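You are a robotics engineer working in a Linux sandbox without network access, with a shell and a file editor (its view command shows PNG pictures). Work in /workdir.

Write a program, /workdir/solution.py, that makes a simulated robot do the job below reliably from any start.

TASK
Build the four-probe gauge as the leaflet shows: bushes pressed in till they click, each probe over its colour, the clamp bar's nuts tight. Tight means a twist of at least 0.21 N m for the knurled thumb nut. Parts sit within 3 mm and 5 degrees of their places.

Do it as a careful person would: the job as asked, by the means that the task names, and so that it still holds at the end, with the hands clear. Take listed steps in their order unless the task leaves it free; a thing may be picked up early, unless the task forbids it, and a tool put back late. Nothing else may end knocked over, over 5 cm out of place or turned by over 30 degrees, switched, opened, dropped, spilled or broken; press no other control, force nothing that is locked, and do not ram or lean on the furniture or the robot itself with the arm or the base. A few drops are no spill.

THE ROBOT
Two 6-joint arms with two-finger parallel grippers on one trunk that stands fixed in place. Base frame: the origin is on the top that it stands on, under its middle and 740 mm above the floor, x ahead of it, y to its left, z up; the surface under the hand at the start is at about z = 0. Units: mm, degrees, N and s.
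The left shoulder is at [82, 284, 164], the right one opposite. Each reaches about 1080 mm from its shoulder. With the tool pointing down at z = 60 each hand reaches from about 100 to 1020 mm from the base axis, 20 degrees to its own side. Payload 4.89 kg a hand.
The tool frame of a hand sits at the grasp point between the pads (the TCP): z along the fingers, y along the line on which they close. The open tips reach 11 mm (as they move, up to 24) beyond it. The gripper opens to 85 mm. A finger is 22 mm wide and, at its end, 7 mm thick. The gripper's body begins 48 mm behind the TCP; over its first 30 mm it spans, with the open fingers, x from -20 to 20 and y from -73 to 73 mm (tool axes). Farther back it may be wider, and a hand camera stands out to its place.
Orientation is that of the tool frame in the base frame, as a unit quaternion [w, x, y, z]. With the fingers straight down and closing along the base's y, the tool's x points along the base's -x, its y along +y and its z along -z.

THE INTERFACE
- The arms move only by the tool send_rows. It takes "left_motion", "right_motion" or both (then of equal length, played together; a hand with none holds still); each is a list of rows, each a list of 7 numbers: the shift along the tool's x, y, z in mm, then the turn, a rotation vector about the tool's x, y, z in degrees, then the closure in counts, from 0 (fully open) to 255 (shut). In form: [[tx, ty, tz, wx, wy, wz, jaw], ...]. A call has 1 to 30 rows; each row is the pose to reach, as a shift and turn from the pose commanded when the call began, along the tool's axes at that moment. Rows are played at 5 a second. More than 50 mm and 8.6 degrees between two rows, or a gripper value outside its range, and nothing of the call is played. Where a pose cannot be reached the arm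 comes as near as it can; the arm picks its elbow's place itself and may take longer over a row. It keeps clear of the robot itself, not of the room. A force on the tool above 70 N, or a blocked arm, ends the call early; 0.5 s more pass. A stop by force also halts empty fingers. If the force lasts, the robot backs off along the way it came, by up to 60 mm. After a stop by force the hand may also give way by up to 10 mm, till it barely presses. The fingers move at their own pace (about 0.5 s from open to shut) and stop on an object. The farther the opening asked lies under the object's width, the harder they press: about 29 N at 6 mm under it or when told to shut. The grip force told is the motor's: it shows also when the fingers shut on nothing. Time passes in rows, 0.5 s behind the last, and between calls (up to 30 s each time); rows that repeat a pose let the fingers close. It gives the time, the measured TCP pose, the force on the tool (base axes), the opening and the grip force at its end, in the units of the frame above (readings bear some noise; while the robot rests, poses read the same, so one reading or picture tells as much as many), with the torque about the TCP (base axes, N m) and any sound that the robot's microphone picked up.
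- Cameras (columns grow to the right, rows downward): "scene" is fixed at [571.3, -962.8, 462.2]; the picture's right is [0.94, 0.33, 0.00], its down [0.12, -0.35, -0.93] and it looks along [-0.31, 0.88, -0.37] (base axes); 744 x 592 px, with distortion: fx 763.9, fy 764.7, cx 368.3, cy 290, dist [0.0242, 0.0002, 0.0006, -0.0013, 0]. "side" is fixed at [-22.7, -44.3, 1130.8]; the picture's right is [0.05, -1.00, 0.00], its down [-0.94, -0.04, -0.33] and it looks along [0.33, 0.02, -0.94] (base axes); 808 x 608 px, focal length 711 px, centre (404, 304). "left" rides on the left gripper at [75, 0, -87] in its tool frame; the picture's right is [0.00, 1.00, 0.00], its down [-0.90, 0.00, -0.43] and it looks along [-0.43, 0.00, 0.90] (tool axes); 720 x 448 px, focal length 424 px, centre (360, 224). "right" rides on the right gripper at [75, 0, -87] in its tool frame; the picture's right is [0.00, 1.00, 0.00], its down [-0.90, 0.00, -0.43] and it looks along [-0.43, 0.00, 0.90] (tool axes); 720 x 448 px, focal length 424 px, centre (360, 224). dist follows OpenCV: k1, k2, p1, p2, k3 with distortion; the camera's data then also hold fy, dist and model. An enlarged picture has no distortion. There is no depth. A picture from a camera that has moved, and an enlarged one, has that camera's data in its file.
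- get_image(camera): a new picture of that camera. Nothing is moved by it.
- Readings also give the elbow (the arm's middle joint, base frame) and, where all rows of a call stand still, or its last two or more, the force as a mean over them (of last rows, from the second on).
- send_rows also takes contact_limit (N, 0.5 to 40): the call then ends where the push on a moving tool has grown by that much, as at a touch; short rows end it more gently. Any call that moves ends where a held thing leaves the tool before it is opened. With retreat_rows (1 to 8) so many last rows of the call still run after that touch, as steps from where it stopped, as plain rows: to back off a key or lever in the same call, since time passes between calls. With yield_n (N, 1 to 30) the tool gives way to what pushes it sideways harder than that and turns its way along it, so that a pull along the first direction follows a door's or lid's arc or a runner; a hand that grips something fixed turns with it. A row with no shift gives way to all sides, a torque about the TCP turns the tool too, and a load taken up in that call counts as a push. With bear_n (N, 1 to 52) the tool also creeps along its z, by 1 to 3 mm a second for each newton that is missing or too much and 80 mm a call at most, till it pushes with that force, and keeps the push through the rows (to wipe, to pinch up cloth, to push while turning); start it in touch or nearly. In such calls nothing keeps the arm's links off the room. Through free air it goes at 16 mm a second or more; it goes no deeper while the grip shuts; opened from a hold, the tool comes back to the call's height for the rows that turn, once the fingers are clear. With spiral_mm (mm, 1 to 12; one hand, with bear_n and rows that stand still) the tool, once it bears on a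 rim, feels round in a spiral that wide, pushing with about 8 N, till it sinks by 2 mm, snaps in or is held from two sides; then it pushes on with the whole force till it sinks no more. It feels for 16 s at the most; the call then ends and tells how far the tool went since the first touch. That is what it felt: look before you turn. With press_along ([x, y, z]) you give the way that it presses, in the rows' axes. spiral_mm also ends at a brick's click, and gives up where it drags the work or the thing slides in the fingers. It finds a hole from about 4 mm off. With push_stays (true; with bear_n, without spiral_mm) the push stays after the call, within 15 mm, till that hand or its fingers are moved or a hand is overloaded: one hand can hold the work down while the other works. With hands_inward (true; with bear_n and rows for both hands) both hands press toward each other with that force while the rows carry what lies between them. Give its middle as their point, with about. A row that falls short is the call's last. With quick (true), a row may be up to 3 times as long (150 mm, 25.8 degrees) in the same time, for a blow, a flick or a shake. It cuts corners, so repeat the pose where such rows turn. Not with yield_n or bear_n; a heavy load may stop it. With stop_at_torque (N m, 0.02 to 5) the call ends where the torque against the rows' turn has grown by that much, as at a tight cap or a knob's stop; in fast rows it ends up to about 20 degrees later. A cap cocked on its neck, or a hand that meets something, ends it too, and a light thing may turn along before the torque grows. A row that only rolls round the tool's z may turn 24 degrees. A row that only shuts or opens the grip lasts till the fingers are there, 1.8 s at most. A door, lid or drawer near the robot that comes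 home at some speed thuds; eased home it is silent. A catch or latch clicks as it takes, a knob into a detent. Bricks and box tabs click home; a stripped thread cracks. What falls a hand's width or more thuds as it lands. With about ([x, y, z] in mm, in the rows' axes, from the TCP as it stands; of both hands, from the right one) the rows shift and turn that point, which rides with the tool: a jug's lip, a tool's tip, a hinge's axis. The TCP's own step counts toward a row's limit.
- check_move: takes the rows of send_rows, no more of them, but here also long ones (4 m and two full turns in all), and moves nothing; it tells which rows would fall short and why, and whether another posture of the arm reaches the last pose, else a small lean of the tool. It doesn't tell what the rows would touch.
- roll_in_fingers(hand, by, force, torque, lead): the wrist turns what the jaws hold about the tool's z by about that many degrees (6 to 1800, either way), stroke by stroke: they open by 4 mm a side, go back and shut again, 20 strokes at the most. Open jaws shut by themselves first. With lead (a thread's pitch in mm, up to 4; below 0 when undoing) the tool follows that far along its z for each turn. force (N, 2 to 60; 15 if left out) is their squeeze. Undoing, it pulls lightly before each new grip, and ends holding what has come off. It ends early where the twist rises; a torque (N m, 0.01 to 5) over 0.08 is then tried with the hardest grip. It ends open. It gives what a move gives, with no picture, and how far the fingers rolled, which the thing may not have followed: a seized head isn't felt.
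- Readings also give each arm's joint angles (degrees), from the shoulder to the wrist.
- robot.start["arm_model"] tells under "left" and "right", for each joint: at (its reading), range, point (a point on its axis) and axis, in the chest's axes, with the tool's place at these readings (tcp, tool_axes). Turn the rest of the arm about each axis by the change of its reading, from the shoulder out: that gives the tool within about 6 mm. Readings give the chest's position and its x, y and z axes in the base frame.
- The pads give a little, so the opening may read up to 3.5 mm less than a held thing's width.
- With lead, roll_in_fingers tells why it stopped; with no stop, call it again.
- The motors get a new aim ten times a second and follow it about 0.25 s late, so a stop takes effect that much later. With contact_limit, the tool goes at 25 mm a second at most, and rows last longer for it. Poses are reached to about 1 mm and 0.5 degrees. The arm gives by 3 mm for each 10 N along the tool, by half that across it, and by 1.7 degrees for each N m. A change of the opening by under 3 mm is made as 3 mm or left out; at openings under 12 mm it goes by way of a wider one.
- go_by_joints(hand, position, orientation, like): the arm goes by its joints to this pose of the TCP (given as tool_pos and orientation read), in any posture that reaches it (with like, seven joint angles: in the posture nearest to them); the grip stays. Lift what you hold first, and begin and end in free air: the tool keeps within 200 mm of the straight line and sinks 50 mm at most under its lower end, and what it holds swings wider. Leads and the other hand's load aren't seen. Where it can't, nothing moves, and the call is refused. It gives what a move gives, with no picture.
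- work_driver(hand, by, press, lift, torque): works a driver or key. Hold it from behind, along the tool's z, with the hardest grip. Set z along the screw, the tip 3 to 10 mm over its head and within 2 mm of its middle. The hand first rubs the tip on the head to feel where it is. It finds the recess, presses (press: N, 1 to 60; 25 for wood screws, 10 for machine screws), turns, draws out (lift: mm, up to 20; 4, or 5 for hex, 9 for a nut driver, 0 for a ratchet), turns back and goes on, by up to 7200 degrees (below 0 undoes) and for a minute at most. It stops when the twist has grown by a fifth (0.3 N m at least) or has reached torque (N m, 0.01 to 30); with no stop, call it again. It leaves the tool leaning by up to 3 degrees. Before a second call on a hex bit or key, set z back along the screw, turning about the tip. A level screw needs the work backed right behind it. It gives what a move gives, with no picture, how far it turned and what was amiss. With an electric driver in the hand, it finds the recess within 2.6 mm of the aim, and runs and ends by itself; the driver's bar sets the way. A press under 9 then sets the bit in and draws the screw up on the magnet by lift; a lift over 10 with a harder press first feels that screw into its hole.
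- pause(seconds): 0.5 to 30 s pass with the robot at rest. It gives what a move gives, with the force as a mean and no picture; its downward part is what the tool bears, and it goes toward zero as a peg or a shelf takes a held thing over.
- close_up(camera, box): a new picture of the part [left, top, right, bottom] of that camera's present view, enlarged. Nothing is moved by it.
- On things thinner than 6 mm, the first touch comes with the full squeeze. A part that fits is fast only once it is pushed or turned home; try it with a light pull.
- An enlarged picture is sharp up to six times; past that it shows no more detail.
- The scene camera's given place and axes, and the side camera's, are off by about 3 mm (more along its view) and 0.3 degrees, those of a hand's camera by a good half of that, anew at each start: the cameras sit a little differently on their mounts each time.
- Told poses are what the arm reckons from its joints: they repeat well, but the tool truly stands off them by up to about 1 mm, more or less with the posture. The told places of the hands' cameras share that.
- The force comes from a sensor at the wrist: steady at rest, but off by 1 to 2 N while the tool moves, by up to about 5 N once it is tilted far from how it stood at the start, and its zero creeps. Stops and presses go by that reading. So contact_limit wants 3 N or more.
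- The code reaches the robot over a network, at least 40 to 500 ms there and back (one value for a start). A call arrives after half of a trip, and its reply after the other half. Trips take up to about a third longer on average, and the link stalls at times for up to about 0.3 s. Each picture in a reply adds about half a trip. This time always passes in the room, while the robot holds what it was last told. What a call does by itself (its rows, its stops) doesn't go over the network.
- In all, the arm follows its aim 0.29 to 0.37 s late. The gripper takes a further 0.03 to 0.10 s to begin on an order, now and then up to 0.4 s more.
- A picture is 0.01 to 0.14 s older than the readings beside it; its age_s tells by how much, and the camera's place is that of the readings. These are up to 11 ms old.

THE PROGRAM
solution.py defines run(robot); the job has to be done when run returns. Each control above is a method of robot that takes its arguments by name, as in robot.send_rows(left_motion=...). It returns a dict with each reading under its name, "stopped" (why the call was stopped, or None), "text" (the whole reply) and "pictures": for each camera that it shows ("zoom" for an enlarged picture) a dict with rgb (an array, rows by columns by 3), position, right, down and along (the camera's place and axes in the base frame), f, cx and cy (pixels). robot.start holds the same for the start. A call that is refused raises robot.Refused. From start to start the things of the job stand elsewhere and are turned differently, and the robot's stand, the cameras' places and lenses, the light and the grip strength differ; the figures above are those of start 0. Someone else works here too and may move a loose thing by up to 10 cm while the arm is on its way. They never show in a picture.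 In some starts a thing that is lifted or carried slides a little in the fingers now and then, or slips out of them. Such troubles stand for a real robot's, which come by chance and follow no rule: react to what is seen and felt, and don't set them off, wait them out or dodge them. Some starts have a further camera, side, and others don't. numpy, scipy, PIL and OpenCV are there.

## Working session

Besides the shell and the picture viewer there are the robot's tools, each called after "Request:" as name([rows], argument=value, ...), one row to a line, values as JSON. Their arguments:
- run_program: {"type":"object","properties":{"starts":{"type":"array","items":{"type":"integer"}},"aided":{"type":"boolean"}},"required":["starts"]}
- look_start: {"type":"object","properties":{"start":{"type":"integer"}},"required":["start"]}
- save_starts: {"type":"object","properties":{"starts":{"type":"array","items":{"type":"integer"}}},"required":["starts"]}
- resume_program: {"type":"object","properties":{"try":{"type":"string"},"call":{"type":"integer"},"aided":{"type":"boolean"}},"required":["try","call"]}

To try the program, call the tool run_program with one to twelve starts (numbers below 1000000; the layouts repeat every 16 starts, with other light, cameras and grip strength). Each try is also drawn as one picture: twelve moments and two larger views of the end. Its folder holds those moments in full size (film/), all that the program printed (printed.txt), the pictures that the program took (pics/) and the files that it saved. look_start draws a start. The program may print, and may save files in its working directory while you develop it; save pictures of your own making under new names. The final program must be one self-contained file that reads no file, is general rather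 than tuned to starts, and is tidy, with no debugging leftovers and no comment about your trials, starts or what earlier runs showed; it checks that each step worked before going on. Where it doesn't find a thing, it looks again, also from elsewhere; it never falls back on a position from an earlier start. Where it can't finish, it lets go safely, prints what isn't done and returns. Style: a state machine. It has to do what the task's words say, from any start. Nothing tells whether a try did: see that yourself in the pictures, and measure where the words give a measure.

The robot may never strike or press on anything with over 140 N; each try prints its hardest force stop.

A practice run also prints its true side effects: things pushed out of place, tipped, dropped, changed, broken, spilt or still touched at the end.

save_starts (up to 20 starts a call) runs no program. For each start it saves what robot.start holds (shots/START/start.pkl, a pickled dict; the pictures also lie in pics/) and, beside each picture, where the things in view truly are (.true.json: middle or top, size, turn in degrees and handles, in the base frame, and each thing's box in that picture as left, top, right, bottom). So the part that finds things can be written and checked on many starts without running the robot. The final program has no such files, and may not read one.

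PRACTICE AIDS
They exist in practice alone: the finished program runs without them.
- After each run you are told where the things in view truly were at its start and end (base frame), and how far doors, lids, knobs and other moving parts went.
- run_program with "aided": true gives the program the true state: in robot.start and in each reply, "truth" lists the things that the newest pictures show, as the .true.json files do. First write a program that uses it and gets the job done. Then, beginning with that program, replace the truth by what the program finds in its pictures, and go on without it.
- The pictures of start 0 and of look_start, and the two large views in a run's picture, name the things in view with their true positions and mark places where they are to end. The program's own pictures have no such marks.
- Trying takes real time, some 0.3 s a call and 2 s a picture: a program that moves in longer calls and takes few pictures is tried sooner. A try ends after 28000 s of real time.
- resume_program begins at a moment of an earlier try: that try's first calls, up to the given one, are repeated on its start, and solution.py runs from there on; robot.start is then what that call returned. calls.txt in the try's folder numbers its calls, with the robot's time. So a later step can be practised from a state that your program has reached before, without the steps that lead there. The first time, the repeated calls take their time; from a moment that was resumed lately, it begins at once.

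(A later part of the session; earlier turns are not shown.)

```bash
cd /workdir && cat src/a_geometry.py src/b_arm.py src/c_models.py
```

```text
"""Builds the four-probe gauge: four bushes, four probes, the clamp bar and its two nuts.

Everything is found in the pictures of the hand cameras by fitting models of the things to them.
Grasps and paths are checked against those models. The job itself is the state machine `Job`.
Lengths are in mm, angles in degrees, forces in N; a pose is a 4 x 4 matrix in the base frame.
"""
import enum
import functools
import itertools
from types import SimpleNamespace

import cv2
import numpy as np
from scipy.spatial.transform import Rotation

X, Y, Z = np.eye(3)


class Trouble(Exception):
    """A step did not work out; the state machine decides how to go on."""


# --------------------------------------------------------------------------------------------
# Poses and solids
# --------------------------------------------------------------------------------------------

def unit(v):
    v = np.asarray(v, float)
    return v / np.maximum(np.linalg.norm(v, axis=-1, keepdims=True), 1e-9)


def angle_between(a, b):
    return np.degrees(np.arccos(np.clip(np.sum(unit(a) * unit(b), -1), -1, 1)))


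def heading(azimuth, tilt=90.0):
    """The unit vector that leans from the vertical by tilt, toward the azimuth."""
    a, t = np.radians(azimuth), np.radians(tilt)
    return np.array([np.sin(t) * np.cos(a), np.sin(t) * np.sin(a), np.cos(t)])


def shift(x, y, z):
    pose = np.eye(4)
    pose[:3, 3] = x, y, z
    return pose


def turn(axis, degrees=1.0):
    pose = np.eye(4)
    pose[:3, :3] = Rotation.from_rotvec(np.asarray(axis, float) * degrees, degrees=True).as_matrix()
    return pose


def standing(x, y, yaw, z=0.0):
    return shift(x, y, z) @ turn(Z, yaw)


def pointing(origin, axis, side=None):
    """The pose at origin whose z lies along axis and whose y lies as near to side as it can."""
    z = unit(axis)
    if side is None:
        side = Y if abs(z[1]) < 0.9 else X
    x = unit(np.cross(side, z))
    pose = shift(*origin)
    pose[:3, :3] = np.column_stack([x, np.cross(z, x), z])
    return pose


def inverse(pose):
    return np.linalg.inv(pose)


def carry(pose, points):
    """Points given in the frame of a pose (or of each of many), in the frame outside it."""
    points = np.asarray(points, float)
    if points.ndim == 1:
        return pose[..., :3, :3] @ points + pose[..., :3, 3]
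    return points @ np.swapaxes(pose[..., :3, :3], -1, -2) + pose[..., None, :3, 3]


def step_between(a, b):
    """Shift and rotation vector that lead from pose a to pose b, along the axes of a."""
    step = inverse(a) @ b
    return step[:3, 3], Rotation.from_matrix(step[:3, :3]).as_rotvec(degrees=True)


def gap_between(a, b):
    """How far two poses are apart, in mm and in degrees."""
    return tuple(np.linalg.norm(step) for step in step_between(a, b))


def pose_between(a, b, share):
    along, about = step_between(a, b)
    return a @ shift(*along * share) @ turn(about, share)


def line_between(a, b, mm, degrees=4.0):
    """Evenly spaced poses after a, up to b."""
    count = int(np.ceil(max(*np.divide(gap_between(a, b), (mm, degrees)), 1)))
    return np.array([pose_between(a, b, k / count) for k in range(1, count + 1)])


def lifted(poses, heights):
    """Poses moved straight up."""
    return poses + np.multiply.outer(heights, shift(0, 0, 1) - np.eye(4))


def circle(x, y, radius, z, count=32):
    a = np.linspace(0, 2 * np.pi, count + 1)
    return np.column_stack([x + radius * np.cos(a), y + radius * np.sin(a), z + 0 * a])


class Solid:
    """A box, or a cylinder round its z, given by the pose of its middle and its half sizes."""

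    def __init__(self, pose, half, is_round=False, colour=None):
        self.pose, self.half, self.is_round, self.colour = pose, np.asarray(half, float), is_round, colour

    def moved(self, pose):
        return Solid(pose @ self.pose, self.half, self.is_round, self.colour)

    def local(self, points):
        return (points - self.pose[:3, 3]) @ self.pose[:3, :3]

    def skin(self):
        """Points that span the solid."""
        x, y, z = (np.linspace(-half, half, int(half / 3.5) + 2) for half in self.half)
        if self.is_round:
            return carry(self.pose, np.vstack([circle(0, 0, self.half[0], level, 12)[1:] for level in z]))
        return carry(self.pose, list(itertools.product(x, y, z)))

    def distance(self, points):
        """Signed distance of points from the surface."""
        p = self.local(points)
        if self.is_round:
            parts = [np.hypot(p[..., 0], p[..., 1]) - self.half[0], np.abs(p[..., 2]) - self.half[2]]
        else:
            parts = [np.abs(p[..., k]) - self.half[k] for k in range(3)]
        outside = np.sqrt(sum(np.maximum(part, 0) ** 2 for part in parts))
        return outside + np.minimum(np.maximum.reduce(parts), 0)

    def entry(self, origin, points, grow=0.0):
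        """Where rays from origin enter the solid, as a share of the way to points; else inf."""
        o, half = self.local(origin), self.half + grow
        d = self.local(points) - o
        d = np.where(np.abs(d) < 1e-9, 1e-9, d)
        first, last = np.zeros(d.shape[:-1]), np.full(d.shape[:-1], np.inf)
        for k in (2,) if self.is_round else (0, 1, 2):
            a, b = (-half[k] - o[k]) / d[..., k], (half[k] - o[k]) / d[..., k]
            first, last = np.maximum(first, np.minimum(a, b)), np.minimum(last, np.maximum(a, b))
        if self.is_round:
            a = d[..., 0] ** 2 + d[..., 1] ** 2
            b = d[..., 0] * o[0] + d[..., 1] * o[1]
            root = np.sqrt(np.maximum(b * b - a * (o[0] ** 2 + o[1] ** 2 - half[0] ** 2), 0))
            first, last = np.maximum(first, (-b - root) / a), np.minimum(last, (-b + root) / a)
        return np.where(first < last, first, np.inf)


def block(x0, x1, y0, y1, z0, z1, colour=None):
    return Solid(shift((x0 + x1) / 2, (y0 + y1) / 2, (z0 + z1) / 2),
                 (abs(x1 - x0) / 2, abs(y1 - y0) / 2, abs(z1 - z0) / 2), False, colour)


def post(x, y, radius, z0, z1, colour=None):
    return Solid(shift(x, y, (z0 + z1) / 2), (radius, radius, abs(z1 - z0) / 2), True, colour)


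def rod(a, b, radius):
    a, b = np.asarray(a, float), np.asarray(b, float)
    return Solid(pointing((a + b) / 2, b - a), (radius, radius, np.linalg.norm(b - a) / 2), True)


def clearance(solids, points, radii=0.0, enough=40.0):
    """Least gap between the solids and spheres (the last axis but one), up to enough."""
    flat = points.reshape(-1, 3)
    middle = (flat.min(0) + flat.max(0)) / 2
    reach = np.linalg.norm(flat.max(0) - middle) + np.max(radii) + enough
    gap = np.full(points.shape[:-2], float(enough))
    for solid in solids:
        if solid.distance(middle) < reach:
            gap = np.minimum(gap, (solid.distance(points) - radii).min(-1))
    return gap


def hidden(solids, eye, points, grow=0.0):
    """Which of the points lie behind one of the solids, seen from the eye."""
    result = np.zeros(points.shape[:-1], bool)
    if result.size:
        ways = points.reshape(-1, 3) - eye
        middle = unit(unit(ways).mean(0))
        spread = np.radians(angle_between(ways, middle).max())
        for solid in solids:
            way, size = solid.pose[:3, 3] - eye, np.linalg.norm(solid.half) + 2 * abs(grow)
            far = np.linalg.norm(way)
            if far <= size or np.arccos(np.clip(way @ middle / far, -1, 1)) < spread + np.arcsin(size / far):
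                result |= solid.entry(eye, points, grow) < 1
    return result


# --------------------------------------------------------------------------------------------
# The robot's body
# --------------------------------------------------------------------------------------------

UPPER_ARM, FOREARM, WRIST_SIDE, WRIST_LINK, WRIST_TO_TCP = 425.0, 392.0, 134.0, 100.0, 242.0
FULL_OPENING = 85.0
PAD_HALF_WIDTH, PAD_LENGTH = 11.0, 37.5
FINGERS_DOWN = turn(Y, 180)

TABLE = block(-600, 1200, -1500, 1500, -200, 0)
TRUNK = [post(0, 0, 52, 0, 80, "black"), block(-120, 74, -29, 29, 70, 107, "black"),
         rod((-5, 0, 105), (-160, 0, 900), 22)]
WALL_AND_SHELF = [block(645, 900, -1500, 1500, 0, 1500), block(385, 900, -1500, 1500, 650, 1500),
                  block(0, 330, -1500, 1500, 0, 100).moved(shift(385, 0, 660) @ turn(Y, 28))]


def tip_reach(opening):
    """How far the finger tips stand out beyond the TCP."""
    return np.sqrt(57.15 ** 2 - (opening / 2 - 5.1) ** 2) - 32.95


def finger_points(opening):
    """Points on the skin of both fingers, in the tool frame."""
    profile = ((0, 7.5), (3, 8.7), (6, 10.6), (9, 13), (15, 13), (22, 13), (29, 13), (36, 14))
    return np.array([(x, side * (opening / 2 + out), tip_reach(opening) - height)
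                     for side in (-1, 1) for height, thickness in profile for out in (0, thickness)
                     for x in np.linspace(-PAD_HALF_WIDTH, PAD_HALF_WIDTH, 5)])


def hand_spheres(opening, fingers=False):
    """Middles and radii of spheres that cover the hand, or that behind its fingers, in the tool frame."""
    g, top = opening / 2, tip_reach(opening) - PAD_LENGTH
    links = [(g + 6, top - 14, 15), (g + 18, top - 15, 15), (g / 2 + 34, top / 2 - 42, 20),
             (g / 2 + 12, top / 2 - 42, 20), (52, -72, 22), (20, -72, 24)]
    balls = [(0, side * y, z, r) for side in (-1, 1) for y, z, r in links]
    balls += [(0, 0, z, 41) for z in (-110, -135, -160, -185)]
    balls += [(84, 0, -97, 24), (58, 0, -112, 16), (-44, 0, -108, 20), (-44, 0, -90, 20)]
    balls = np.array(balls + [(0, side * (g + 5), 10, 30) for side in (-1, 1) if fingers], float)
    return balls[:, :3], balls[:, 3]


def hand_cover(opening, load=None):
    """Spheres and points for the whole hand, with the fingers open or shut, and for what it holds."""
    middles, radii = hand_spheres(opening)
    points = np.vstack([finger_points(opening), finger_points(10)] + ([load.skin] if load else []))
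    return np.vstack([middles, points]), np.r_[radii, np.zeros(len(points))]


def hand_blinds(opening):
    """Solids for the parts of the hand that stand in its own camera's view."""
    g, tip = opening / 2, tip_reach(opening)
    blinds = [block(-38, 38, -45, 45, -200, -72)]
    for s in (-1, 1):
        blinds += [block(-11, 11, s * g, s * (g + 7.5), tip - 39, tip),
                   block(-8, 8, s * (g + 6), s * (g + 14), tip - 39, tip - 2),
                   block(-20, 20, s * (g - 6), s * (g + 34), -75, tip - 38)]
    return blinds


class Arm:
    """Kinematics and the known state of one arm."""

    # Each link runs between two joints of the skeleton and is covered by so many spheres.
    LINKS = ((0, 1, 66, 3), (1, 2, 62, 4), (3, 4, 54, 9), (5, 6, 60, 4), (7, 8, 44, 10),
             (9, 10, 42, 5), (11, 12, 42, 4), (13, 14, 42, 4))
    RADII = np.concatenate([[radius] * count for _, _, radius, count in LINKS]).astype(float)
    ROOT, FORE, WRIST = slice(0, 16), slice(20, 28), slice(30, None)

    def __init__(self, name, start):
        model = start["arm_model"][name]
        self.name, self.side = name, 1.0 if name == "left" else -1.0
        self.shoulder = np.add(model["point"][0], start["chest position"])
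        self.limits = np.array(model["range"], float)[[0, 1, 3, 4, 5, 6]] + [6, -6]
        self.limits[1, 0], self.limits[4] = -50, (22, 158)
        self.read(start)
        self.commanded, self.jaw, self.load = self.pose, FULL_OPENING, None
        picture = start["pictures"][name]
        camera = shift(*picture["position"])
        camera[:3, :3] = Rotation.from_matrix(
            np.column_stack([picture[key] for key in ("right", "down", "along")])).as_matrix()
        self.mount = inverse(self.pose) @ camera
        self.focal, self.picture_size = picture["f"], np.array(picture["rgb"].shape[1::-1])
        self.white = None

    def read(self, reply):
        w, x, y, z = reply[self.name + "_orientation"]
        self.pose = shift(*reply[self.name + "_tool_pos"])
        self.pose[:3, :3] = Rotation.from_quat([x, y, z, w]).as_matrix()
        self.angles = np.array(reply[self.name + "_joint angles"], float)[[0, 1, 3, 4, 5, 6]]
        self.opening = reply[self.name + "_finger_gap"]
        self.squeeze = reply[self.name + "_finger_force"]

    def solve(self, poses):
        """Joint angles for tool poses; NaN where the arm cannot take the pose."""
        s, z = self.side, poses[..., :3, 2]
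        wrist = poses[..., :3, 3] - WRIST_TO_TCP * z - self.shoulder
        with np.errstate(invalid="ignore"):
            swing = np.arctan2(wrist[..., 1], wrist[..., 0]) + s * np.arcsin(
                WRIST_SIDE / np.hypot(wrist[..., 0], wrist[..., 1]))
            ahead = np.stack([np.cos(swing), np.sin(swing), 0 * swing], -1)
            across = np.cross(Z, ahead)
            link = unit(np.cross(z, across))
            end = wrist - WRIST_LINK * link
            out, up = np.sum(end * ahead, -1), end[..., 2]
            far = np.hypot(out, up)
            elbow = np.pi - np.arccos((UPPER_ARM ** 2 + FOREARM ** 2 - far ** 2) / (2 * UPPER_ARM * FOREARM))
            lift = np.arctan2(out, up) - np.arccos(
                (UPPER_ARM ** 2 + far ** 2 - FOREARM ** 2) / (2 * UPPER_ARM * far))
            bend = lift + elbow + np.arctan2(link[..., 2], np.sum(link * ahead, -1))
            twist = np.arccos(-s * np.sum(z * across, -1))
            roll = s * np.arctan2(-np.sum(poses[..., :3, 1] * link, -1), -np.sum(poses[..., :3, 0] * link, -1))
            angles = np.degrees(np.stack([-s * swing, lift, elbow, bend, twist, roll], -1))
            angles[..., 3] = (angles[..., 3] + 80) % 360 - 80
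            within = np.all((angles > self.limits[:, 0]) & (angles < self.limits[:, 1]), -1)
        return np.where(within[..., None], angles, np.nan)

    def skeleton(self, angles):
        """The tool's pose and the ends of the links for joint angles."""
        s, (swing, lift, elbow, bend, twist, roll) = self.side, np.moveaxis(np.radians(angles)[..., None], -2, 0)
        ahead = np.cos(swing) * X - s * np.sin(swing) * Y
        across = np.cross(Z, ahead)
        inward = -s * across
        knee = self.shoulder + UPPER_ARM * (np.sin(lift) * ahead + np.cos(lift) * Z)
        end = knee + FOREARM * (np.sin(lift + elbow) * ahead + np.cos(lift + elbow) * Z)
        link = np.cos(bend - lift - elbow) * ahead + np.sin(bend - lift - elbow) * Z
        wrist = end + WRIST_SIDE * inward + WRIST_LINK * link
        z = np.cos(twist) * inward + np.sin(twist) * np.cross(across, link)
        x = -np.cos(roll) * link + np.sin(s * roll) * np.cross(z, link)
        pose = np.zeros(x.shape[:-1] + (4, 4))
        pose[..., :3, :] = np.stack([x, np.cross(z, x), z, wrist + WRIST_TO_TCP * z], -1)
        pose[..., 3, 3] = 1
        root = self.shoulder + 0 * x
        joints = [root - 120 * Z, root + 10 * Z, root + 150 * inward, root + 138 * inward, knee + 138 * inward,
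                  knee + 150 * inward, knee + 10 * inward, knee + 7 * inward, end + 7 * inward,
                  end - 15 * inward, end + WRIST_SIDE * inward, wrist - 122 * link, wrist,
                  wrist - 20 * z, wrist + 80 * z]
        return pose, joints

    def spheres(self, angles):
        """The tool's pose and the middles of the spheres that cover the links."""
        pose, joints = self.skeleton(angles)
        middles = [joints[a] + share * (joints[b] - joints[a])
                   for a, b, _, count in self.LINKS for share in np.linspace(0, 1, count)]
        return pose, np.stack(middles, -2)

    def solids(self, angles, grow=0.0):
        """The links and the hand at these joint angles, made thicker by grow."""
        pose, joints = self.skeleton(angles)
        solids = []
        for a, b, radius, _ in self.LINKS:
            beyond = (0.9 * radius + grow) * unit(joints[b] - joints[a])
            solids.append(rod(joints[a] - beyond, joints[b] + beyond, radius + grow))
        hand = [block(-22, 22, -75, 75, -100, 24), block(-58, 104, -40, 40, -200, -78)]
        return solids + [solid.moved(pose) for solid in hand]

    def room(self, angles, solids):
        """Least gap between the links and the solids, or between the hand and the arm itself."""
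        pose, middles = self.spheres(angles)
        gap = clearance(solids, middles[..., 8:, :], self.RADII[8:])
        hand, hand_radii = hand_spheres(FULL_OPENING / 2, True)
        hand = carry(pose, hand)
        for near, near_radii, far in ((hand, hand_radii, self.ROOT), (hand, hand_radii, self.FORE),
                                      (middles[..., self.WRIST, :], self.RADII[self.WRIST], self.ROOT)):
            apart = np.linalg.norm(near[..., :, None, :] - middles[..., None, far, :], axis=-1)
            gap = np.minimum(gap, (apart - near_radii[:, None] - self.RADII[far]).min((-1, -2)))
        return gap


# --------------------------------------------------------------------------------------------
# Models of the things
# --------------------------------------------------------------------------------------------

BASE_TOP, BEAM_TOP, POST_TOP, STUD_TOP = 12.0, 72.0, 112.0, 134.0
HOLES, STUDS = (-60.0, -20.0, 20.0, 60.0), (-102.0, 102.0)
BOARD_TOP, BUSH_TOP, THREAD_PITCH = 8.0, 81.0, 1.25
PROBE_LENGTHS = {"red": 62.0, "yellow": 80.0, "green": 68.0, "blue": 74.0}


def lathe(x, y, *rings):
    """Points on rings, each given as (radius, z), round an upright axis."""
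    return np.vstack([circle(x, y, radius, z)[1:] for radius, z in rings])


def segment(a, b):
    return np.linspace(a, b, int(np.linalg.norm(np.subtract(b, a)) / 4) + 2)


def sides(x0, x1, y0, y1, z, corner=4.0):
    """The four sides of a level rectangle, without its corners."""
    return ([segment((x0 + corner, y, z), (x1 - corner, y, z)) for y in (y0, y1)]
            + [segment((x, y0 + corner, z), (x, y1 - corner, z)) for x in (x0, x1)])


def slab(half_x, half_y, z0, z1, corner):
    """Points that span a level slab with rounded corners."""
    return np.vstack([lathe(sx * (half_x - corner), sy * (half_y - corner), (corner, z0), (corner, z1))
                      for sx in (-1, 1) for sy in (-1, 1)])


class Shape:
    """What a thing is made of and what shows of it, in its own frame.

    bodies are (colour, points): convex pieces whose outlines show. edges are lines that show.
    marks are (colour, z, rectangles with weights): a coarse top view by which to find the thing.
    """

    def __init__(self, name, solids, bodies=(), edges=(), marks=()):
        self.name, self.kind = name, name.split()[-1]
        self.solids, self.bodies, self.edges, self.marks = solids, bodies, edges, marks

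    def skin(self):
        return np.vstack([solid.skin() for solid in self.solids])


class Part(Shape):
    """A small turned part. Its z runs from the tip to the head, its origin is mid-head.

    sections are (radius, z0, z1), the head first; a bore shows as a ring on an end face.
    """

    def __init__(self, name, colour, sections, bodies, bores=()):
        super().__init__(name, [post(0, 0, *section) for section in sections], bodies,
                         [circle(0, 0, radius, z) for radius, z in bores])
        self.colour, self.sections = colour, sections
        self.tip, self.top = sections[-1][1], sections[0][2]


def probe_shape(colour):
    tip = 9 - PROBE_LENGTHS[colour]
    return Part(f"{colour} probe", colour, [(9, -9, 9), (4, tip, -9)],
                [(colour, lathe(0, 0, (8.2, -9), (9, -8.2), (9, 8), (8, 9))),
                 (None, lathe(0, 0, (1.5, tip), (4, tip + 6), (4, -9)))])


BUSH = Part("bush", "brass", [(11, -4.5, 4.5), (7, -20.5, -4.5)],
            [("brass", lathe(0, 0, (11, -4.5), (11, 3.9), (10.4, 4.5))),
             ("brass", lathe(0, 0, (6, -20.5), (7, -19.5), (7, -4.5)))])
NUT = Part("nut", "black", [(14, -5.5, 5.5), (9, -9.5, -5.5)],
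           [("black", lathe(0, 0, (13.5, -5.5), (13.9, -5.1), (13.9, 5.1), (13.5, 5.5))),
            ("black", lathe(0, 0, (9, -9.5), (9, -5.5)))],
           bores=[(4.3, -9.5), (4.3, 5.5)])
PROBES = {colour: probe_shape(colour) for colour in PROBE_LENGTHS}

BAR = Shape("clamp bar", [block(-116, 116, -13, 13, 0, 8, "red"), block(-25, 25, -10, 10, 8, 34)],
            [("red", slab(116, 13, 0, 8, 4)), (None, slab(24.5, 9.8, 9, 33.6, 2))],
            [circle(x, 0, 4.6, z) for x in STUDS for z in (0, 8)])

FRAME = Shape(
    "frame",
    [block(-125, 125, -45, 45, 0, BASE_TOP), block(-117, 117, -22, 22, 50, BEAM_TOP)]
    + [block(x - 11, x + 11, -18, 18, BASE_TOP, 50) for x in (-100, 100)]
    + [post(x, 0, 8, BEAM_TOP, POST_TOP) for x in STUDS] + [post(x, 0, 4, POST_TOP, STUD_TOP) for x in STUDS],
    [("base", slab(125, 45, 0, BASE_TOP, 6))]
    + [(None, lathe(x, 0, (8, BEAM_TOP), (8, POST_TOP))) for x in STUDS]
    + [(None, lathe(x, 0, (4, POST_TOP), (4, STUD_TOP - 1), (3, STUD_TOP))) for x in STUDS],
    sides(-117, 117, -22, 22, BEAM_TOP) + sides(-117, 117, -22, 22, 50)
    + [circle(x, 0, 8.3, BEAM_TOP) for x in HOLES],
    [("base", BASE_TOP, [(-1, -140, 140, -60, 60), (1, -125, 125, -45, 45),
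                         (2, -125, 125, -45, -20), (2, -125, 125, 20, 45)])])

BUSH_BOARD = Shape(
    "bush board",
    [block(-105, 105, -90, 90, 0, BOARD_TOP), block(-92, 92, 29, 61, BOARD_TOP, 34),
     block(-92, 92, -56, -24, BOARD_TOP, 22)],
    [("board", slab(105, 90, 0, BOARD_TOP, 8))],
    sides(-92, 92, 29, 61, 34) + sides(-92, 92, -56, -24, 22)
    + [circle(x, 45, 4.8, 34, 12) for x in (-72, -24, 24, 72)]
    + [circle(x, -40, 7.5, 22, 16) for x in (-72, -24, 24, 72)],
    [("board", BOARD_TOP, [(-0.3, -120, 120, -105, 105), (0.6, -105, 105, -90, 90)]),
     ("dark", 34, [(-1, -102, 102, 14, 76), (3, -92, 92, 29, 61)]),
     ("dark", 22, [(-1, -102, 102, -71, -9), (3, -92, 92, -56, -24)])])

BAR_BOARD = Shape(
    "bar board",
    [block(-125, 125, -90, 90, 0, BOARD_TOP)] + [block(x - 6, x + 6, 15, 75, BOARD_TOP, 20) for x in (-70, 70)],
    [("board", slab(125, 90, 0, BOARD_TOP, 8))],
    sides(-76, -64, 15, 75, 20, 1) + sides(64, 76, 15, 75, 20, 1),
    [("board", BOARD_TOP, [(-1, -140, 140, -105, 105), (2, -125, 125, -90, 90)]),
     ("dark", 20, [(8, -76, -64, 15, 75), (8, 64, 76, 15, 75), (-2, -85, 85, -90, 0)])])

LEAFLET_FACE = shift(0, -96, 2.5) @ turn(X, 62)
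LEAFLET = Shape(
    "leaflet",
    [block(-210, 210, 0, 300, -120, 2).moved(LEAFLET_FACE)], [],
    [carry(LEAFLET_FACE, edge) for edge in sides(-210, 210, 0, 300, 2)],
    [("line", 3, [(-1, -250, 250, -116, -92), (3, -210, 210, -100, -92)]),
     ("line", 50, [(-0.15, -250, 250, -90, -40), (0.3, -210, 210, -90, -40)]),
     ("base", 42, [(-0.3, 40, 240, -105, -45), (1.0, 65, 200, -88, -62)])])


class Thing:
    """A shape at a pose."""

    def __init__(self, shape, pose):
        self.shape, self.pose = shape, pose

    @property
    def at(self):
        return self.pose[:3, 3]

    @property
    def axis(self):
        return self.pose[:3, 2]

    @property
    def solids(self):
        return [solid.moved(self.pose) for solid in self.shape.solids]

    @property
    def skin(self):
        return carry(self.pose, self.shape.skin)

    def moved(self, pose):
        return Thing(self.shape, pose @ self.pose)

    def on_table(self):
        return self.moved(shift(0, 0, -self.at[2]))


def solids_of(things):
    return [solid for thing in things for solid in thing.solids]
```

```bash
cd /workdir && cat src/d_vision.py
```

```text
# --------------------------------------------------------------------------------------------
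# Seeing
# --------------------------------------------------------------------------------------------

# Hue from and to, least and most saturation, once the table is taken for white.
COLOURS = {"brass": (22, 62, 0.26, 1), "yellow": (44.5, 60, 0.45, 1), "red": (-18, 14, 0.33, 1),
           "green": (115, 151, 0.3, 1), "blue": (212, 236, 0.57, 1), "base": (205, 236, 0.29, 0.62),
           "board": (200, 240, 0.085, 0.27), "blue paint": (205, 240, 0.33, 1)}
WORK_AREA = np.array([(70.0, -600.0), (620.0, 485.0)])
BACK_OF_TABLE = np.array([(360.0, -600.0), (670.0, 500.0)])


def ramp(values, middle, width):
    return np.clip((values - middle) / width + 0.5, 0, 1)


def look_up(image, pixels):
    """The image's values between its pixels."""
    count = pixels.size // 2
    rows = np.resize(pixels.astype(np.float32), (count // 1024 + 1, 1024, 2))
    values = cv2.remap(image, rows, None, cv2.INTER_LINEAR, borderMode=cv2.BORDER_REPLICATE)
    return values.reshape((-1,) + image.shape[2:])[:count].reshape(pixels.shape[:-1] + image.shape[2:])


class View:
    """One picture of a hand's camera, with the parts of the robot that stood in its way.

    The camera is taken to ride on the tool, so the view improves as its seat there gets known.
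    """

    def __init__(self, picture, arm, blinds, distance):
        self.rgb = cv2.GaussianBlur(np.asarray(picture["rgb"], np.float32), (0, 0), 0.7)
        self.focal, self.centre = picture["f"], np.array([picture["cx"], picture["cy"]]) - 0.5
        self.size, self.grain = np.array(self.rgb.shape[1::-1]), distance / self.focal
        self.arm, self.tool, self.blinds, self.maps = arm, arm.pose, blinds, {}

    @property
    def camera(self):
        return self.tool @ self.arm.mount

    @property
    def eye(self):
        return self.camera[:3, 3]

    def project(self, points):
        """Pixels of points, and the size of a pixel at each."""
        camera = self.camera
        local = (points - camera[:3, 3]) @ camera[:3, :3]
        grain = np.maximum(local[..., 2], 1e-3) / self.focal
        return local[..., :2] / grain[..., None] + self.centre, grain

    def rays(self, pixels):
        """Ways from the eye through pixels, each 1 mm deep."""
        level = (pixels - self.centre) / self.focal
        return np.concatenate([level, np.ones_like(level[..., :1])], -1) @ self.camera[:3, :3].T

    def behind(self, pixels, area):
        """Places over an area of the table that lie behind these pixels."""
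        rays, heights = self.rays(pixels)[:, None], np.arange(8.0, 150.0, 2.0)[:, None]
        places = (self.eye + rays * (heights - self.eye[2]) / np.minimum(rays[..., 2:], -0.05)).reshape(-1, 3)
        return places[np.all((places[:, :2] > area[0]) & (places[:, :2] < area[1]), 1)]

    def within(self, pixels, margin=2):
        return np.all((pixels > margin) & (pixels < self.size - 1 - margin), -1)

    def shows(self, points, solids=()):
        seen = self.within(self.project(points)[0])
        seen[seen] = ~hidden(self.blinds, self.eye, points[seen], 1.0)
        seen[seen] = ~hidden(solids, self.eye, points[seen], -0.6)
        return seen

    def darkness(self, value, width):
        """How much darker each pixel is than what lies round dark spots of up to that width."""
        scale = min(1.0, 20 * self.grain / width)
        small = cv2.resize(value, None, fx=scale, fy=scale, interpolation=cv2.INTER_AREA)
        span = int(width * scale / self.grain) | 1
        around = cv2.morphologyEx(small, cv2.MORPH_CLOSE, np.ones((span, span), np.uint8))
        return 1 - value / (cv2.resize(around, value.shape[::-1]) + 0.005)

    def colour(self, name):
        """How much each pixel is of that colour, from 0 to 1."""
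        if name not in self.maps:
            balanced = self.rgb / self.arm.white
            hue, saturation, value = cv2.split(cv2.cvtColor(balanced, cv2.COLOR_RGB2HSV))
            if name == "line":
                share = ramp(self.darkness(value, 7), 0.2, 0.3)
            elif name == "dark":
                share = ramp(self.darkness(value, 55), 0.27, 0.2)
            elif name == "black":
                red, _, blue = cv2.split(balanced)
                share = ramp(np.maximum(self.darkness(value, 42), self.darkness(blue, 42)), 0.22, 0.18)
                share *= (1 - ramp((blue - red) / (value + 0.01), 0.11, 0.08)) * (1 - ramp(saturation, 0.32, 0.12))
            else:
                low, high, least, most = COLOURS[name]
                off = np.abs((hue - (low + high) / 2 + 180) % 360 - 180)
                share = (1 - ramp(off, (high - low) / 2, 4)) * ramp(saturation, least, min(0.16, least))
                share *= (1 - ramp(saturation, most, 0.06) * (most < 1)) * ramp(self.rgb.max(2), 20, 16)
            self.maps[name] = share.astype(np.float32)
        return self.maps[name]


def table_white(views):
    """The colour of the bare table, which fills most of the bright part of the views."""
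    pixels = np.concatenate([view.rgb[::4, ::4].reshape(-1, 3) for view in views])
    brightness = pixels.mean(1)
    return np.median(pixels[brightness > np.percentile(brightness, 60)], 0).astype(np.float32)


def outline(view, points, spacing):
    """Spots along the outline of a convex piece, with the way that the outline runs there."""
    pixels, grain = view.project(points)
    if grain.min() * view.focal < 20:
        return np.zeros((0, 3)), np.zeros((0, 3))
    order = cv2.convexHull(pixels.astype(np.float32), clockwise=False, returnPoints=False)[:, 0]
    order = np.r_[order, order[0]]
    way = np.r_[0, np.cumsum(np.linalg.norm(np.diff(pixels[order], axis=0), axis=1))] * grain.mean()
    marks = np.arange(0, way[-1], spacing)
    corners = points[order]
    spots = np.column_stack([np.interp(marks, way, corners[:, k]) for k in range(3)])
    return spots, unit(np.diff(corners, axis=0))[np.searchsorted(way, marks, "right") - 1]


def contours(view, thing, solids):
    """The visible spots of a thing's outlines and edges: (colour, spots, tangents) in its frame."""
    shape, pose, own, found = thing.shape, thing.pose, thing.solids, []
    is_part = isinstance(shape, Part)
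    for index, (colour, points) in enumerate(shape.bodies):
        spots, tangents = outline(view, carry(pose, points), 1.2 if is_part else 4.0)
        if is_part:
            free = ~hidden([own[1 - index]], view.eye, spots + 90 * unit(spots - view.eye), -0.5)
        else:
            free = ~hidden(own, view.eye, spots, -0.6)
        found.append((colour, spots[free], tangents[free]))
    if shape.edges:
        edges = [carry(pose, edge) for edge in shape.edges]
        spots = np.vstack([(edge[1:] + edge[:-1]) / 2 for edge in edges])
        free = ~hidden(own, view.eye, spots, -0.6)
        found.append((None, spots[free], np.vstack([unit(np.diff(edge, axis=0)) for edge in edges])[free]))
    seen = view.shows(np.vstack([spots for _, spots, _ in found]), solids)
    seen = np.split(seen, np.cumsum([len(spots) for _, spots, _ in found]))
    return [(colour, carry(inverse(pose), spots[keep]), tangents[keep] @ pose[:3, :3])
            for (colour, spots, tangents), keep in zip(found, seen) if keep.any()]


def match_edges(view, colour, spots, tangents, reach):
    """Looks for an edge across the contour at each spot.

    Gives how far off each lies, how clear it is (0 to 1), the direction in space in which that
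    distance counts, and the size of a pixel there.
    """
    pixels, grain = view.project(spots)
    along = unit(view.project(spots + 0.1 * tangents)[0] - pixels)
    across = np.column_stack([along[:, 1], -along[:, 0]])
    stride = np.maximum(0.7, reach / grain / 7)
    steps = np.arange(-9, 10)
    line = pixels[:, None] + (stride[:, None] * steps)[..., None] * across[:, None]
    beside = (np.maximum(1.0, 0.4 / grain)[:, None] * along)[:, None]
    lines = np.stack([line - beside, line, line + beside])
    rgb = look_up(view.rgb, lines).mean(0)
    change = np.linalg.norm(rgb[:, 2:] - rgb[:, :-2], axis=-1)
    strength = change / (np.linalg.norm(rgb[:, 2:] + rgb[:, :-2], axis=-1) / 2 + 60) / 0.12
    if colour is not None:
        share = look_up(view.colour(colour), lines).mean(0)
        share = np.pad(share, ((0, 0), (1, 1)), "edge")
        fall = np.clip(share[:, :-4] - share[:, 4:], 0, 1)
        change, strength = change * (fall + 0.06), strength * (fall + 0.15)
    best = 1 + np.argmax((change * np.exp(-(steps[1:-1] / 8.0) ** 2))[:, 1:-1], axis=1)
    rows = np.arange(len(best))
    before, peak, after = (change[rows, best + k] for k in (-1, 0, 1))
    between = np.clip(0.5 * (before - after) / np.minimum(before - 2 * peak + after, -1e-6), -0.5, 0.5)
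    clear = np.minimum(strength[rows, best], 1) * (peak >= np.maximum(before, after))
    camera = view.camera[:3, :3]
    slant = np.sum(across * (pixels - view.centre), 1) / view.focal
    normals = np.column_stack([across, -slant]) @ camera.T
    return (best - 8 + between) * stride * grain, clear, normals, grain


def fit(thing, views, solids, doubt, reaches, play=0.4, mount_doubt=None):
    """Moves a thing till its contours lie on the edges in the views; gives how well they do.

    doubt tells how far it may be off along and about its own axes. Each view may be off by play.
    With mount_doubt the camera's seat on its hand is corrected as well.
    """
    views = list(views)
    doubt = np.r_[doubt, np.zeros(6) if mount_doubt is None else mount_doubt, [play] * 3 * len(views)]
    total, agreement = np.zeros(len(doubt)), 0.0
    for reach in reaches:
        seen = [contours(view, thing, solids) for view in views]
        for _ in range(3):
            normal, wish, scores = np.eye(len(doubt)), -total.copy(), []
            for index, (view, groups) in enumerate(zip(views, seen)):
                own = slice(12 + 3 * index, 15 + 3 * index)
                pose, camera = shift(*total[own] * play) @ thing.pose, view.camera
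                count = sum(len(spots) for _, spots, _ in groups)
                for colour, local, tangents in groups:
                    spots = carry(pose, local)
                    off, clear, normals, grain = match_edges(view, colour, spots, tangents @ pose[:3, :3].T, reach)
                    slopes = np.zeros((len(off), len(doubt)))
                    for first, frame, sign in ((0, pose, 1), (6, camera, -1)):
                        levers = np.radians(np.cross(spots - frame[:3, 3], normals))
                        slopes[:, first:first + 6] = sign * np.hstack([normals @ frame[:3, :3], levers @ frame[:3, :3]])
                    slopes[:, own] = normals
                    slopes *= doubt
                    noise = 0.12 + 0.4 * grain
                    weight = clear / (1 + (off / (reach / 4 + noise)) ** 2) ** 2 / noise ** 2 * min(0.3, 40 / count)
                    normal += slopes.T @ (slopes * weight[:, None])
                    wish += slopes.T @ (off * weight)
                    scores.append(clear * (np.abs(off) < 0.35 + 0.8 * grain))
            step = np.linalg.solve(normal, wish)
            total += step
            step *= doubt
            thing.pose = thing.pose @ shift(*step[:3]) @ turn(step[3:6])
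            if mount_doubt is not None:
                views[0].arm.mount = views[0].arm.mount @ shift(*step[6:9]) @ turn(step[9:12])
            scores = np.concatenate(scores + [np.zeros(8)])
            agreement = scores.mean()
    return agreement


ON_TABLE = (5, 5, 0.2, 0, 0, 3)
LOOSE = (5, 5, 5, 20, 20, 0)


def find_fixture(shape, views, solids):
    """Searches the table for a large thing; gives it, or None if nothing fits the views."""
    cell, area = 4.0, BACK_OF_TABLE if shape is LEAFLET else WORK_AREA
    xs, ys = (np.arange(low, high, cell) for low, high in area.T)
    span = int(max(np.abs(patch[1:]).max() for _, _, patches in shape.marks for patch in patches) * 1.3 / cell)
    layers = []
    for colour, z, patches in shape.marks:
        points = np.stack(np.meshgrid(xs, ys, [z]), -1)[:, :, 0].astype(float)
        summed, count = np.zeros(points.shape[:2], np.float32), np.full(points.shape[:2], 0.2, np.float32)
        for view in views:
            seen = view.shows(points, solids)
            summed += seen * look_up(cv2.blur(view.colour(colour), (3, 3)), view.project(points)[0])
            count += seen
        stencil = np.zeros((2 * span + 1, 2 * span + 1), np.float32)
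        marks = cell * np.arange(-span, span + 1)
        for weight, x0, x1, y0, y1 in patches:
            stencil += weight * np.outer(ramp(marks, y0, cell) - ramp(marks, y1, cell),
                                         ramp(marks, x0, cell) - ramp(marks, x1, cell))
        layers.append((summed / count, stencil))
    guesses = []
    for yaw in np.arange(0, 360, 2.0):
        spin = cv2.getRotationMatrix2D((span, span), -yaw, 1)
        score = sum(cv2.filter2D(layer, -1, cv2.warpAffine(stencil, spin, stencil.shape),
                                 borderType=cv2.BORDER_CONSTANT) for layer, stencil in layers)
        row, column = np.unravel_index(score.argmax(), score.shape)
        guesses.append((score.max(), xs[column], ys[row], yaw))
    tried, results = [], []
    for score, x, y, yaw in sorted(guesses, reverse=True):
        pose = standing(x, y, yaw)
        if (len(tried) < 3 and score > 0.7 * max(guesses)[0]
                and all(np.any(np.greater(gap_between(pose, other), (25, 15))) for other in tried)):
            tried.append(pose)
            thing = Thing(shape, pose)
            results.append((fit(thing, views, solids, (5, 5, 1, 0, 0, 3), (6, 3, 1.5), 0.8), thing))
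    agreement, thing = max(results, key=lambda result: result[0], default=(0.0, None))
    return thing if agreement > 0.35 else None


def read_patches(frame, views, solids):
    """The colour painted on the beam's side below each hole, or None if that is not clear."""
    readings = []
    for y in (-22.2, 22.2):
        spots = carry(frame.pose, [[(x + dx, y, z) for dx in (-6, 0, 6) for z in (58, 61, 64)] for x in HOLES])
        summed, count = {colour: 0.0 for colour in PROBES}, 3.0
        for view in views:
            seen = view.shows(spots, solids) & (unit(view.eye - spots) @ frame.pose[:3, 1] * np.sign(y) > 0.2)
            count = count + seen.sum(1)
            for colour in PROBES:
                share = view.colour("blue paint" if colour == "blue" else colour)
                summed[colour] = summed[colour] + (seen * look_up(share, view.project(spots)[0])).sum(1)
        for order in itertools.permutations(PROBES):
            readings.append((min(summed[colour][k] / count[k] for k, colour in enumerate(order)), order))
    share, order = max(readings)
    return order if share > 0.3 else None


def poll(views, maps, places, solids):
    """Which of the places each view shows, and what its map says of them."""
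    seen = np.array([view.shows(places, solids) for view in views])
    return seen, seen * np.array([look_up(each, view.project(places)[0]) for view, each in zip(views, maps)])


def red_line(views, solids):
    """The ends of the longest line along which the views agree on red; None if there is none."""
    places = np.vstack([view.behind(10.0 * np.argwhere(view.colour("red")[::10, ::10] > 0.7)[:, ::-1], WORK_AREA)
                        for view in views])
    if len(places) < 100:
        return None
    places = places[clearance(solids, places[:, None], enough=3) > 2]
    seen, votes = poll(views, [view.colour("red") for view in views], places, solids)
    weights = votes.sum(0) - 2 * (seen - votes).sum(0)
    places, weights = places[weights > 1.3], weights[weights > 1.3]
    if len(places) < 30:
        return None
    best, near = 0.0, None
    for a, b in places[np.random.default_rng(0).choice(len(places), (400, 2), p=weights / weights.sum())]:
        along, aside = (places - a) @ unit(b - a), np.linalg.norm(np.cross(places - a, unit(b - a)), axis=1)
        score = np.sqrt(np.histogram(along, 58, (-232, 232), weights=weights * (aside < 12))[0]).sum()
        if score > best and np.linalg.norm(b - a) > 60:
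            best, near = score, aside < 16
    if near is None:
        return None
    middle = np.average(places[near], 0, weights[near])
    way = np.linalg.svd((places[near] - middle) * weights[near, None], full_matrices=False)[2][0]
    return middle + np.outer(np.percentile((places[near] - middle) @ way, (1, 99)), way)


def find_bar(views, solids, former=None):
    """Finds the clamp bar, however it lies; gives it, or None if nothing fits the views."""
    def tried(pose):
        bar = Thing(BAR, pose)
        return fit(bar, views, solids, (8, 8, 8, 8, 4, 4), (10, 5, 2.5, 1.2), 0.4), bar

    agreement, bar = (0.0, None) if former is None else tried(former)
    ends = red_line(views, solids) if agreement < 0.6 else None
    if ends is not None:
        way = unit(ends[1] - ends[0])
        level = pointing((0, 0, 0), Z - way[2] * way, np.cross(Z, way))
        middles = [ends.mean(0)] + [ends[0] + 113 * way, ends[1] - 113 * way] * int(abs((ends[1] - ends[0]) @ way - 226) > 14)
        results = [tried(shift(*middle) @ level @ turn(X, roll) @ shift(0, 0, -6))
                   for middle in middles for roll in (0, -45, 45, -93, 93)]
        agreement, bar = max(results + [(agreement, bar)], key=lambda result: result[0])
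    if agreement > 0.4 and bar.axis[2] < 0.8:
        flipped = tried(bar.pose @ shift(0, 0, 8) @ turn(X, 180))
        agreement, bar = max(flipped, (agreement, bar), key=lambda result: result[0])
    return bar if agreement > 0.4 else None


def spot_parts(shape, views, solids, area, most):
    """Places where the views agree on a spot of the part's colour and size, the best first."""
    size, responses, places = 2.0 * shape.sections[0][0], [], []
    for view in views:
        share, span = view.colour(shape.colour), size / view.grain
        inner, outer = (cv2.blur(share, (int(k * span) | 1,) * 2) for k in (0.75, 2.2))
        response = inner - (outer * 2.2 ** 2 - inner * 0.75 ** 2) / (2.2 ** 2 - 0.75 ** 2)
        responses.append(response)
        peaks = (response > 0.2) & (response >= cv2.dilate(response, np.ones((int(span / 2) | 1,) * 2, np.uint8)))
        pixels = np.unique(np.argwhere(peaks)[:, ::-1] // 2 * 2, axis=0).astype(float)
        places.append(view.behind(pixels, area))
    places = np.vstack(places)
    if len(places):
        reach = max(-shape.tip, shape.top) + 8
        gap = clearance(solids + [TABLE], places[:, None], enough=reach + 1)
        places = places[(gap > 3.5) & (gap < reach)]
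    if not len(places):
        return []
    (seen, votes), found = poll(views, responses, places, solids), []
    while len(found) < most:
        scores = votes.sum(0) / (seen.sum(0) + 1.0)
        if scores.max() < 0.15:
            break
        found.append(places[scores.argmax()])
        for k, view in enumerate(views):
            way = unit(found[-1] - view.eye)
            votes[k, np.linalg.norm(np.cross(places - found[-1], way), axis=1) < 0.8 * size] = 0
    return found


class Silhouettes:
    """Tells how well a part's coloured pieces would cover that colour round a place."""

    def __init__(self, shape, views, solids, place):
        self.pieces = [points[::2] for colour, points in shape.bodies if colour]
        self.area = np.pi * shape.sections[0][0] ** 2 * (1.15 if shape is NUT else 1.4)
        self.windows = []
        steps = np.arange(-30.0, 30.0, 0.5)
        grid = np.stack(np.meshgrid(steps, steps), -1)
        for view in views:
            middle, grain = view.project(place)
            pixels = middle + grid / grain
            front = view.eye + view.rays(pixels) * (grain * view.focal - 4)
            gain = (2 * look_up(view.colour(shape.colour), pixels) - 0.9) * view.shows(front, solids)
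            self.windows.append((view, middle, grain, gain))

    def score(self, pose):
        gained = 0.0
        for view, middle, grain, gain in self.windows:
            mask = np.zeros(gain.shape, np.uint8)
            for points in self.pieces:
                corners = ((view.project(carry(pose, points))[0] - middle) * grain + 30) * 2
                cv2.fillConvexPoly(mask, cv2.convexHull((corners * 8).astype(np.int32)), 1, shift=3)
            gained += gain[mask > 0].sum() / 4
        return gained / self.area / len(self.windows)


def shaft_score(thing, views, solids):
    """How much the pictures change across a probe's shaft rather than along it."""
    spots = carry(thing.pose, np.linspace((0, 0, -13), (0, 0, thing.shape.tip + 7), 12))
    scores = []
    for view in views:
        across = unit(np.cross(thing.axis, spots[0] - view.eye))
        band = spots[:, None] + np.arange(-6.0, 6.1, 1.0)[:, None] * across
        seen = view.shows(spots, solids + thing.solids[:1])
        if seen.sum() > 4:
            value = np.log(look_up(view.rgb, view.project(band[seen])[0]).mean(-1) + 30)
            scores.append(np.sort(np.abs(np.diff(np.median(value, 0))))[:-2].sum())
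    return np.tanh(np.mean(scores) / 0.7) if scores else 0.3


def resting_axes(shape, solids, place):
    """Directions other than upright in which a part could rest with its head at that place."""
    if shape.kind != "probe":
        tilts = (45, 76, 95, 135) if shape is BUSH else (20, 45, 90, 135)
        return [heading(azimuth, tilt) for tilt in tilts for azimuth in range(0, 360, 20)]
    axes = np.array([[heading(azimuth, tilt) for tilt in range(30, 130, 2)] for azimuth in range(0, 360, 4)])
    shafts = place + axes[:, :, None] * np.linspace(-16, shape.tip + 5, 6)[:, None]
    free = clearance(solids + [TABLE], shafts, 4.0, 5) > -1.5
    return [fan[ok.argmax()] for fan, ok in zip(axes, free) if ok.any()]


def settle(part, solids):
    """Corrects what shadows hide: how high a part lies, and how a lying probe slopes."""
    def rest(poses, points, sag=0.0):
        free = clearance(solids + [TABLE], carry(poses, points) - sag * Z, enough=5) > 0
        if free.argmax() > 0:
            part.pose = poses[free.argmax()]

    shape = part.shape
    rest(lifted(part.pose, np.arange(0, 2.6, 0.25)), shape.skin if shape is NUT else shape.solids[0].skin())
    if shape.kind == "probe" and abs(part.axis[2]) < 0.8:
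        hinge = unit(np.cross(Z, part.axis))
        poses = [shift(*part.at) @ turn(hinge, tilt) @ shift(*-part.at) @ part.pose for tilt in np.arange(-9, 9.1, 0.5)]
        rest(np.array(poses), np.linspace((0, 0, -16), (0, 0, shape.tip + 6), 12), 4)


def misfit(thing, solids):
    """By how many mm a part would sink into other things or hang in the air."""
    gaps = [clearance(solids + [TABLE], solid.skin()) for solid in thing.solids]
    if thing.axis[2] > 0.98:
        return max(-gaps[0] - 2, min(gaps) - 3, -thing.skin[:, 2].min() - 2, 0)
    hanging = max(gaps) if thing.shape.kind == "probe" and thing.axis[2] > -0.98 else min(gaps)
    return max(-min(gaps) - 2, hanging - 3, 0)


def fit_part(shape, views, solids, place, former=None):
    """Finds how the part near that place stands or lies; gives how well it fits, and the part.

    If its former pose is given, only that is tried.
    """
    views = [view for view in views if view.shows(place[None], solids)[0]]
    views = sorted(views, key=lambda view: view.project(place)[1])[:4]
    if not views:
        return 0.0, None
    silhouettes = Silhouettes(shape, views, solids, place)

    def likeness(thing):
        score = silhouettes.score(thing.pose)
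        return 0.6 * score + 0.5 * shaft_score(thing, views, solids) if shape.kind == "probe" else score

    def along(axes):
        """The spot of colour lies on the head; on a bush it may lie farther down."""
        return [Thing(shape, pointing(place + down * axis, axis))
                for axis in axes for down in ((1.5, 7) if shape is BUSH else (0,))]

    if former is None:
        guesses = along([Z]) + [max(along([-Z]), key=likeness)]
        for thing in sorted(along(resting_axes(shape, solids, place)), key=likeness, reverse=True):
            if len(guesses) < 7 and all(angle_between(thing.axis, other.axis) > 22 for other in guesses):
                guesses.append(thing)
    else:
        guesses = [Thing(shape, former)]
    results = []
    for thing in guesses:
        score = (fit(thing, views, solids, LOOSE, (5, 2.5, 1.2), 0.5) + likeness(thing)) / 2
        settle(thing, solids)
        score -= 0.03 * misfit(thing, solids) + 0.02 * (thing.axis[2] < 0.98)
        alike = [solid for solid in solids + TRUNK if solid.colour == shape.colour]
        score -= 0.2 * (clearance(alike, thing.at[None]) < 28)
        results.append((score * (1.0 if len(views) > 1 else 0.6), thing))
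    return max(results, key=lambda result: result[0])


def find_parts(wanted, views, solids, area=WORK_AREA, known=()):
    """Searches an area, and the places of known parts, for the wanted parts; gives those found."""
    candidates = [fit_part(shape, views, solids, place) for shape in dict.fromkeys(wanted)
                  for place in spot_parts(shape, views, solids, area, wanted.count(shape) + 2)]
    candidates += [fit_part(part.shape, views, solids, part.at, part.pose) for part in known]
    found = []
    for score, thing in sorted(candidates, key=lambda candidate: -candidate[0]):
        if (score > 0.36 and sum(other.shape is thing.shape for other in found) < wanted.count(thing.shape)
                and clearance(solids + solids_of(found), thing.at[None]) > 2):
            found.append(thing)
    return found
```

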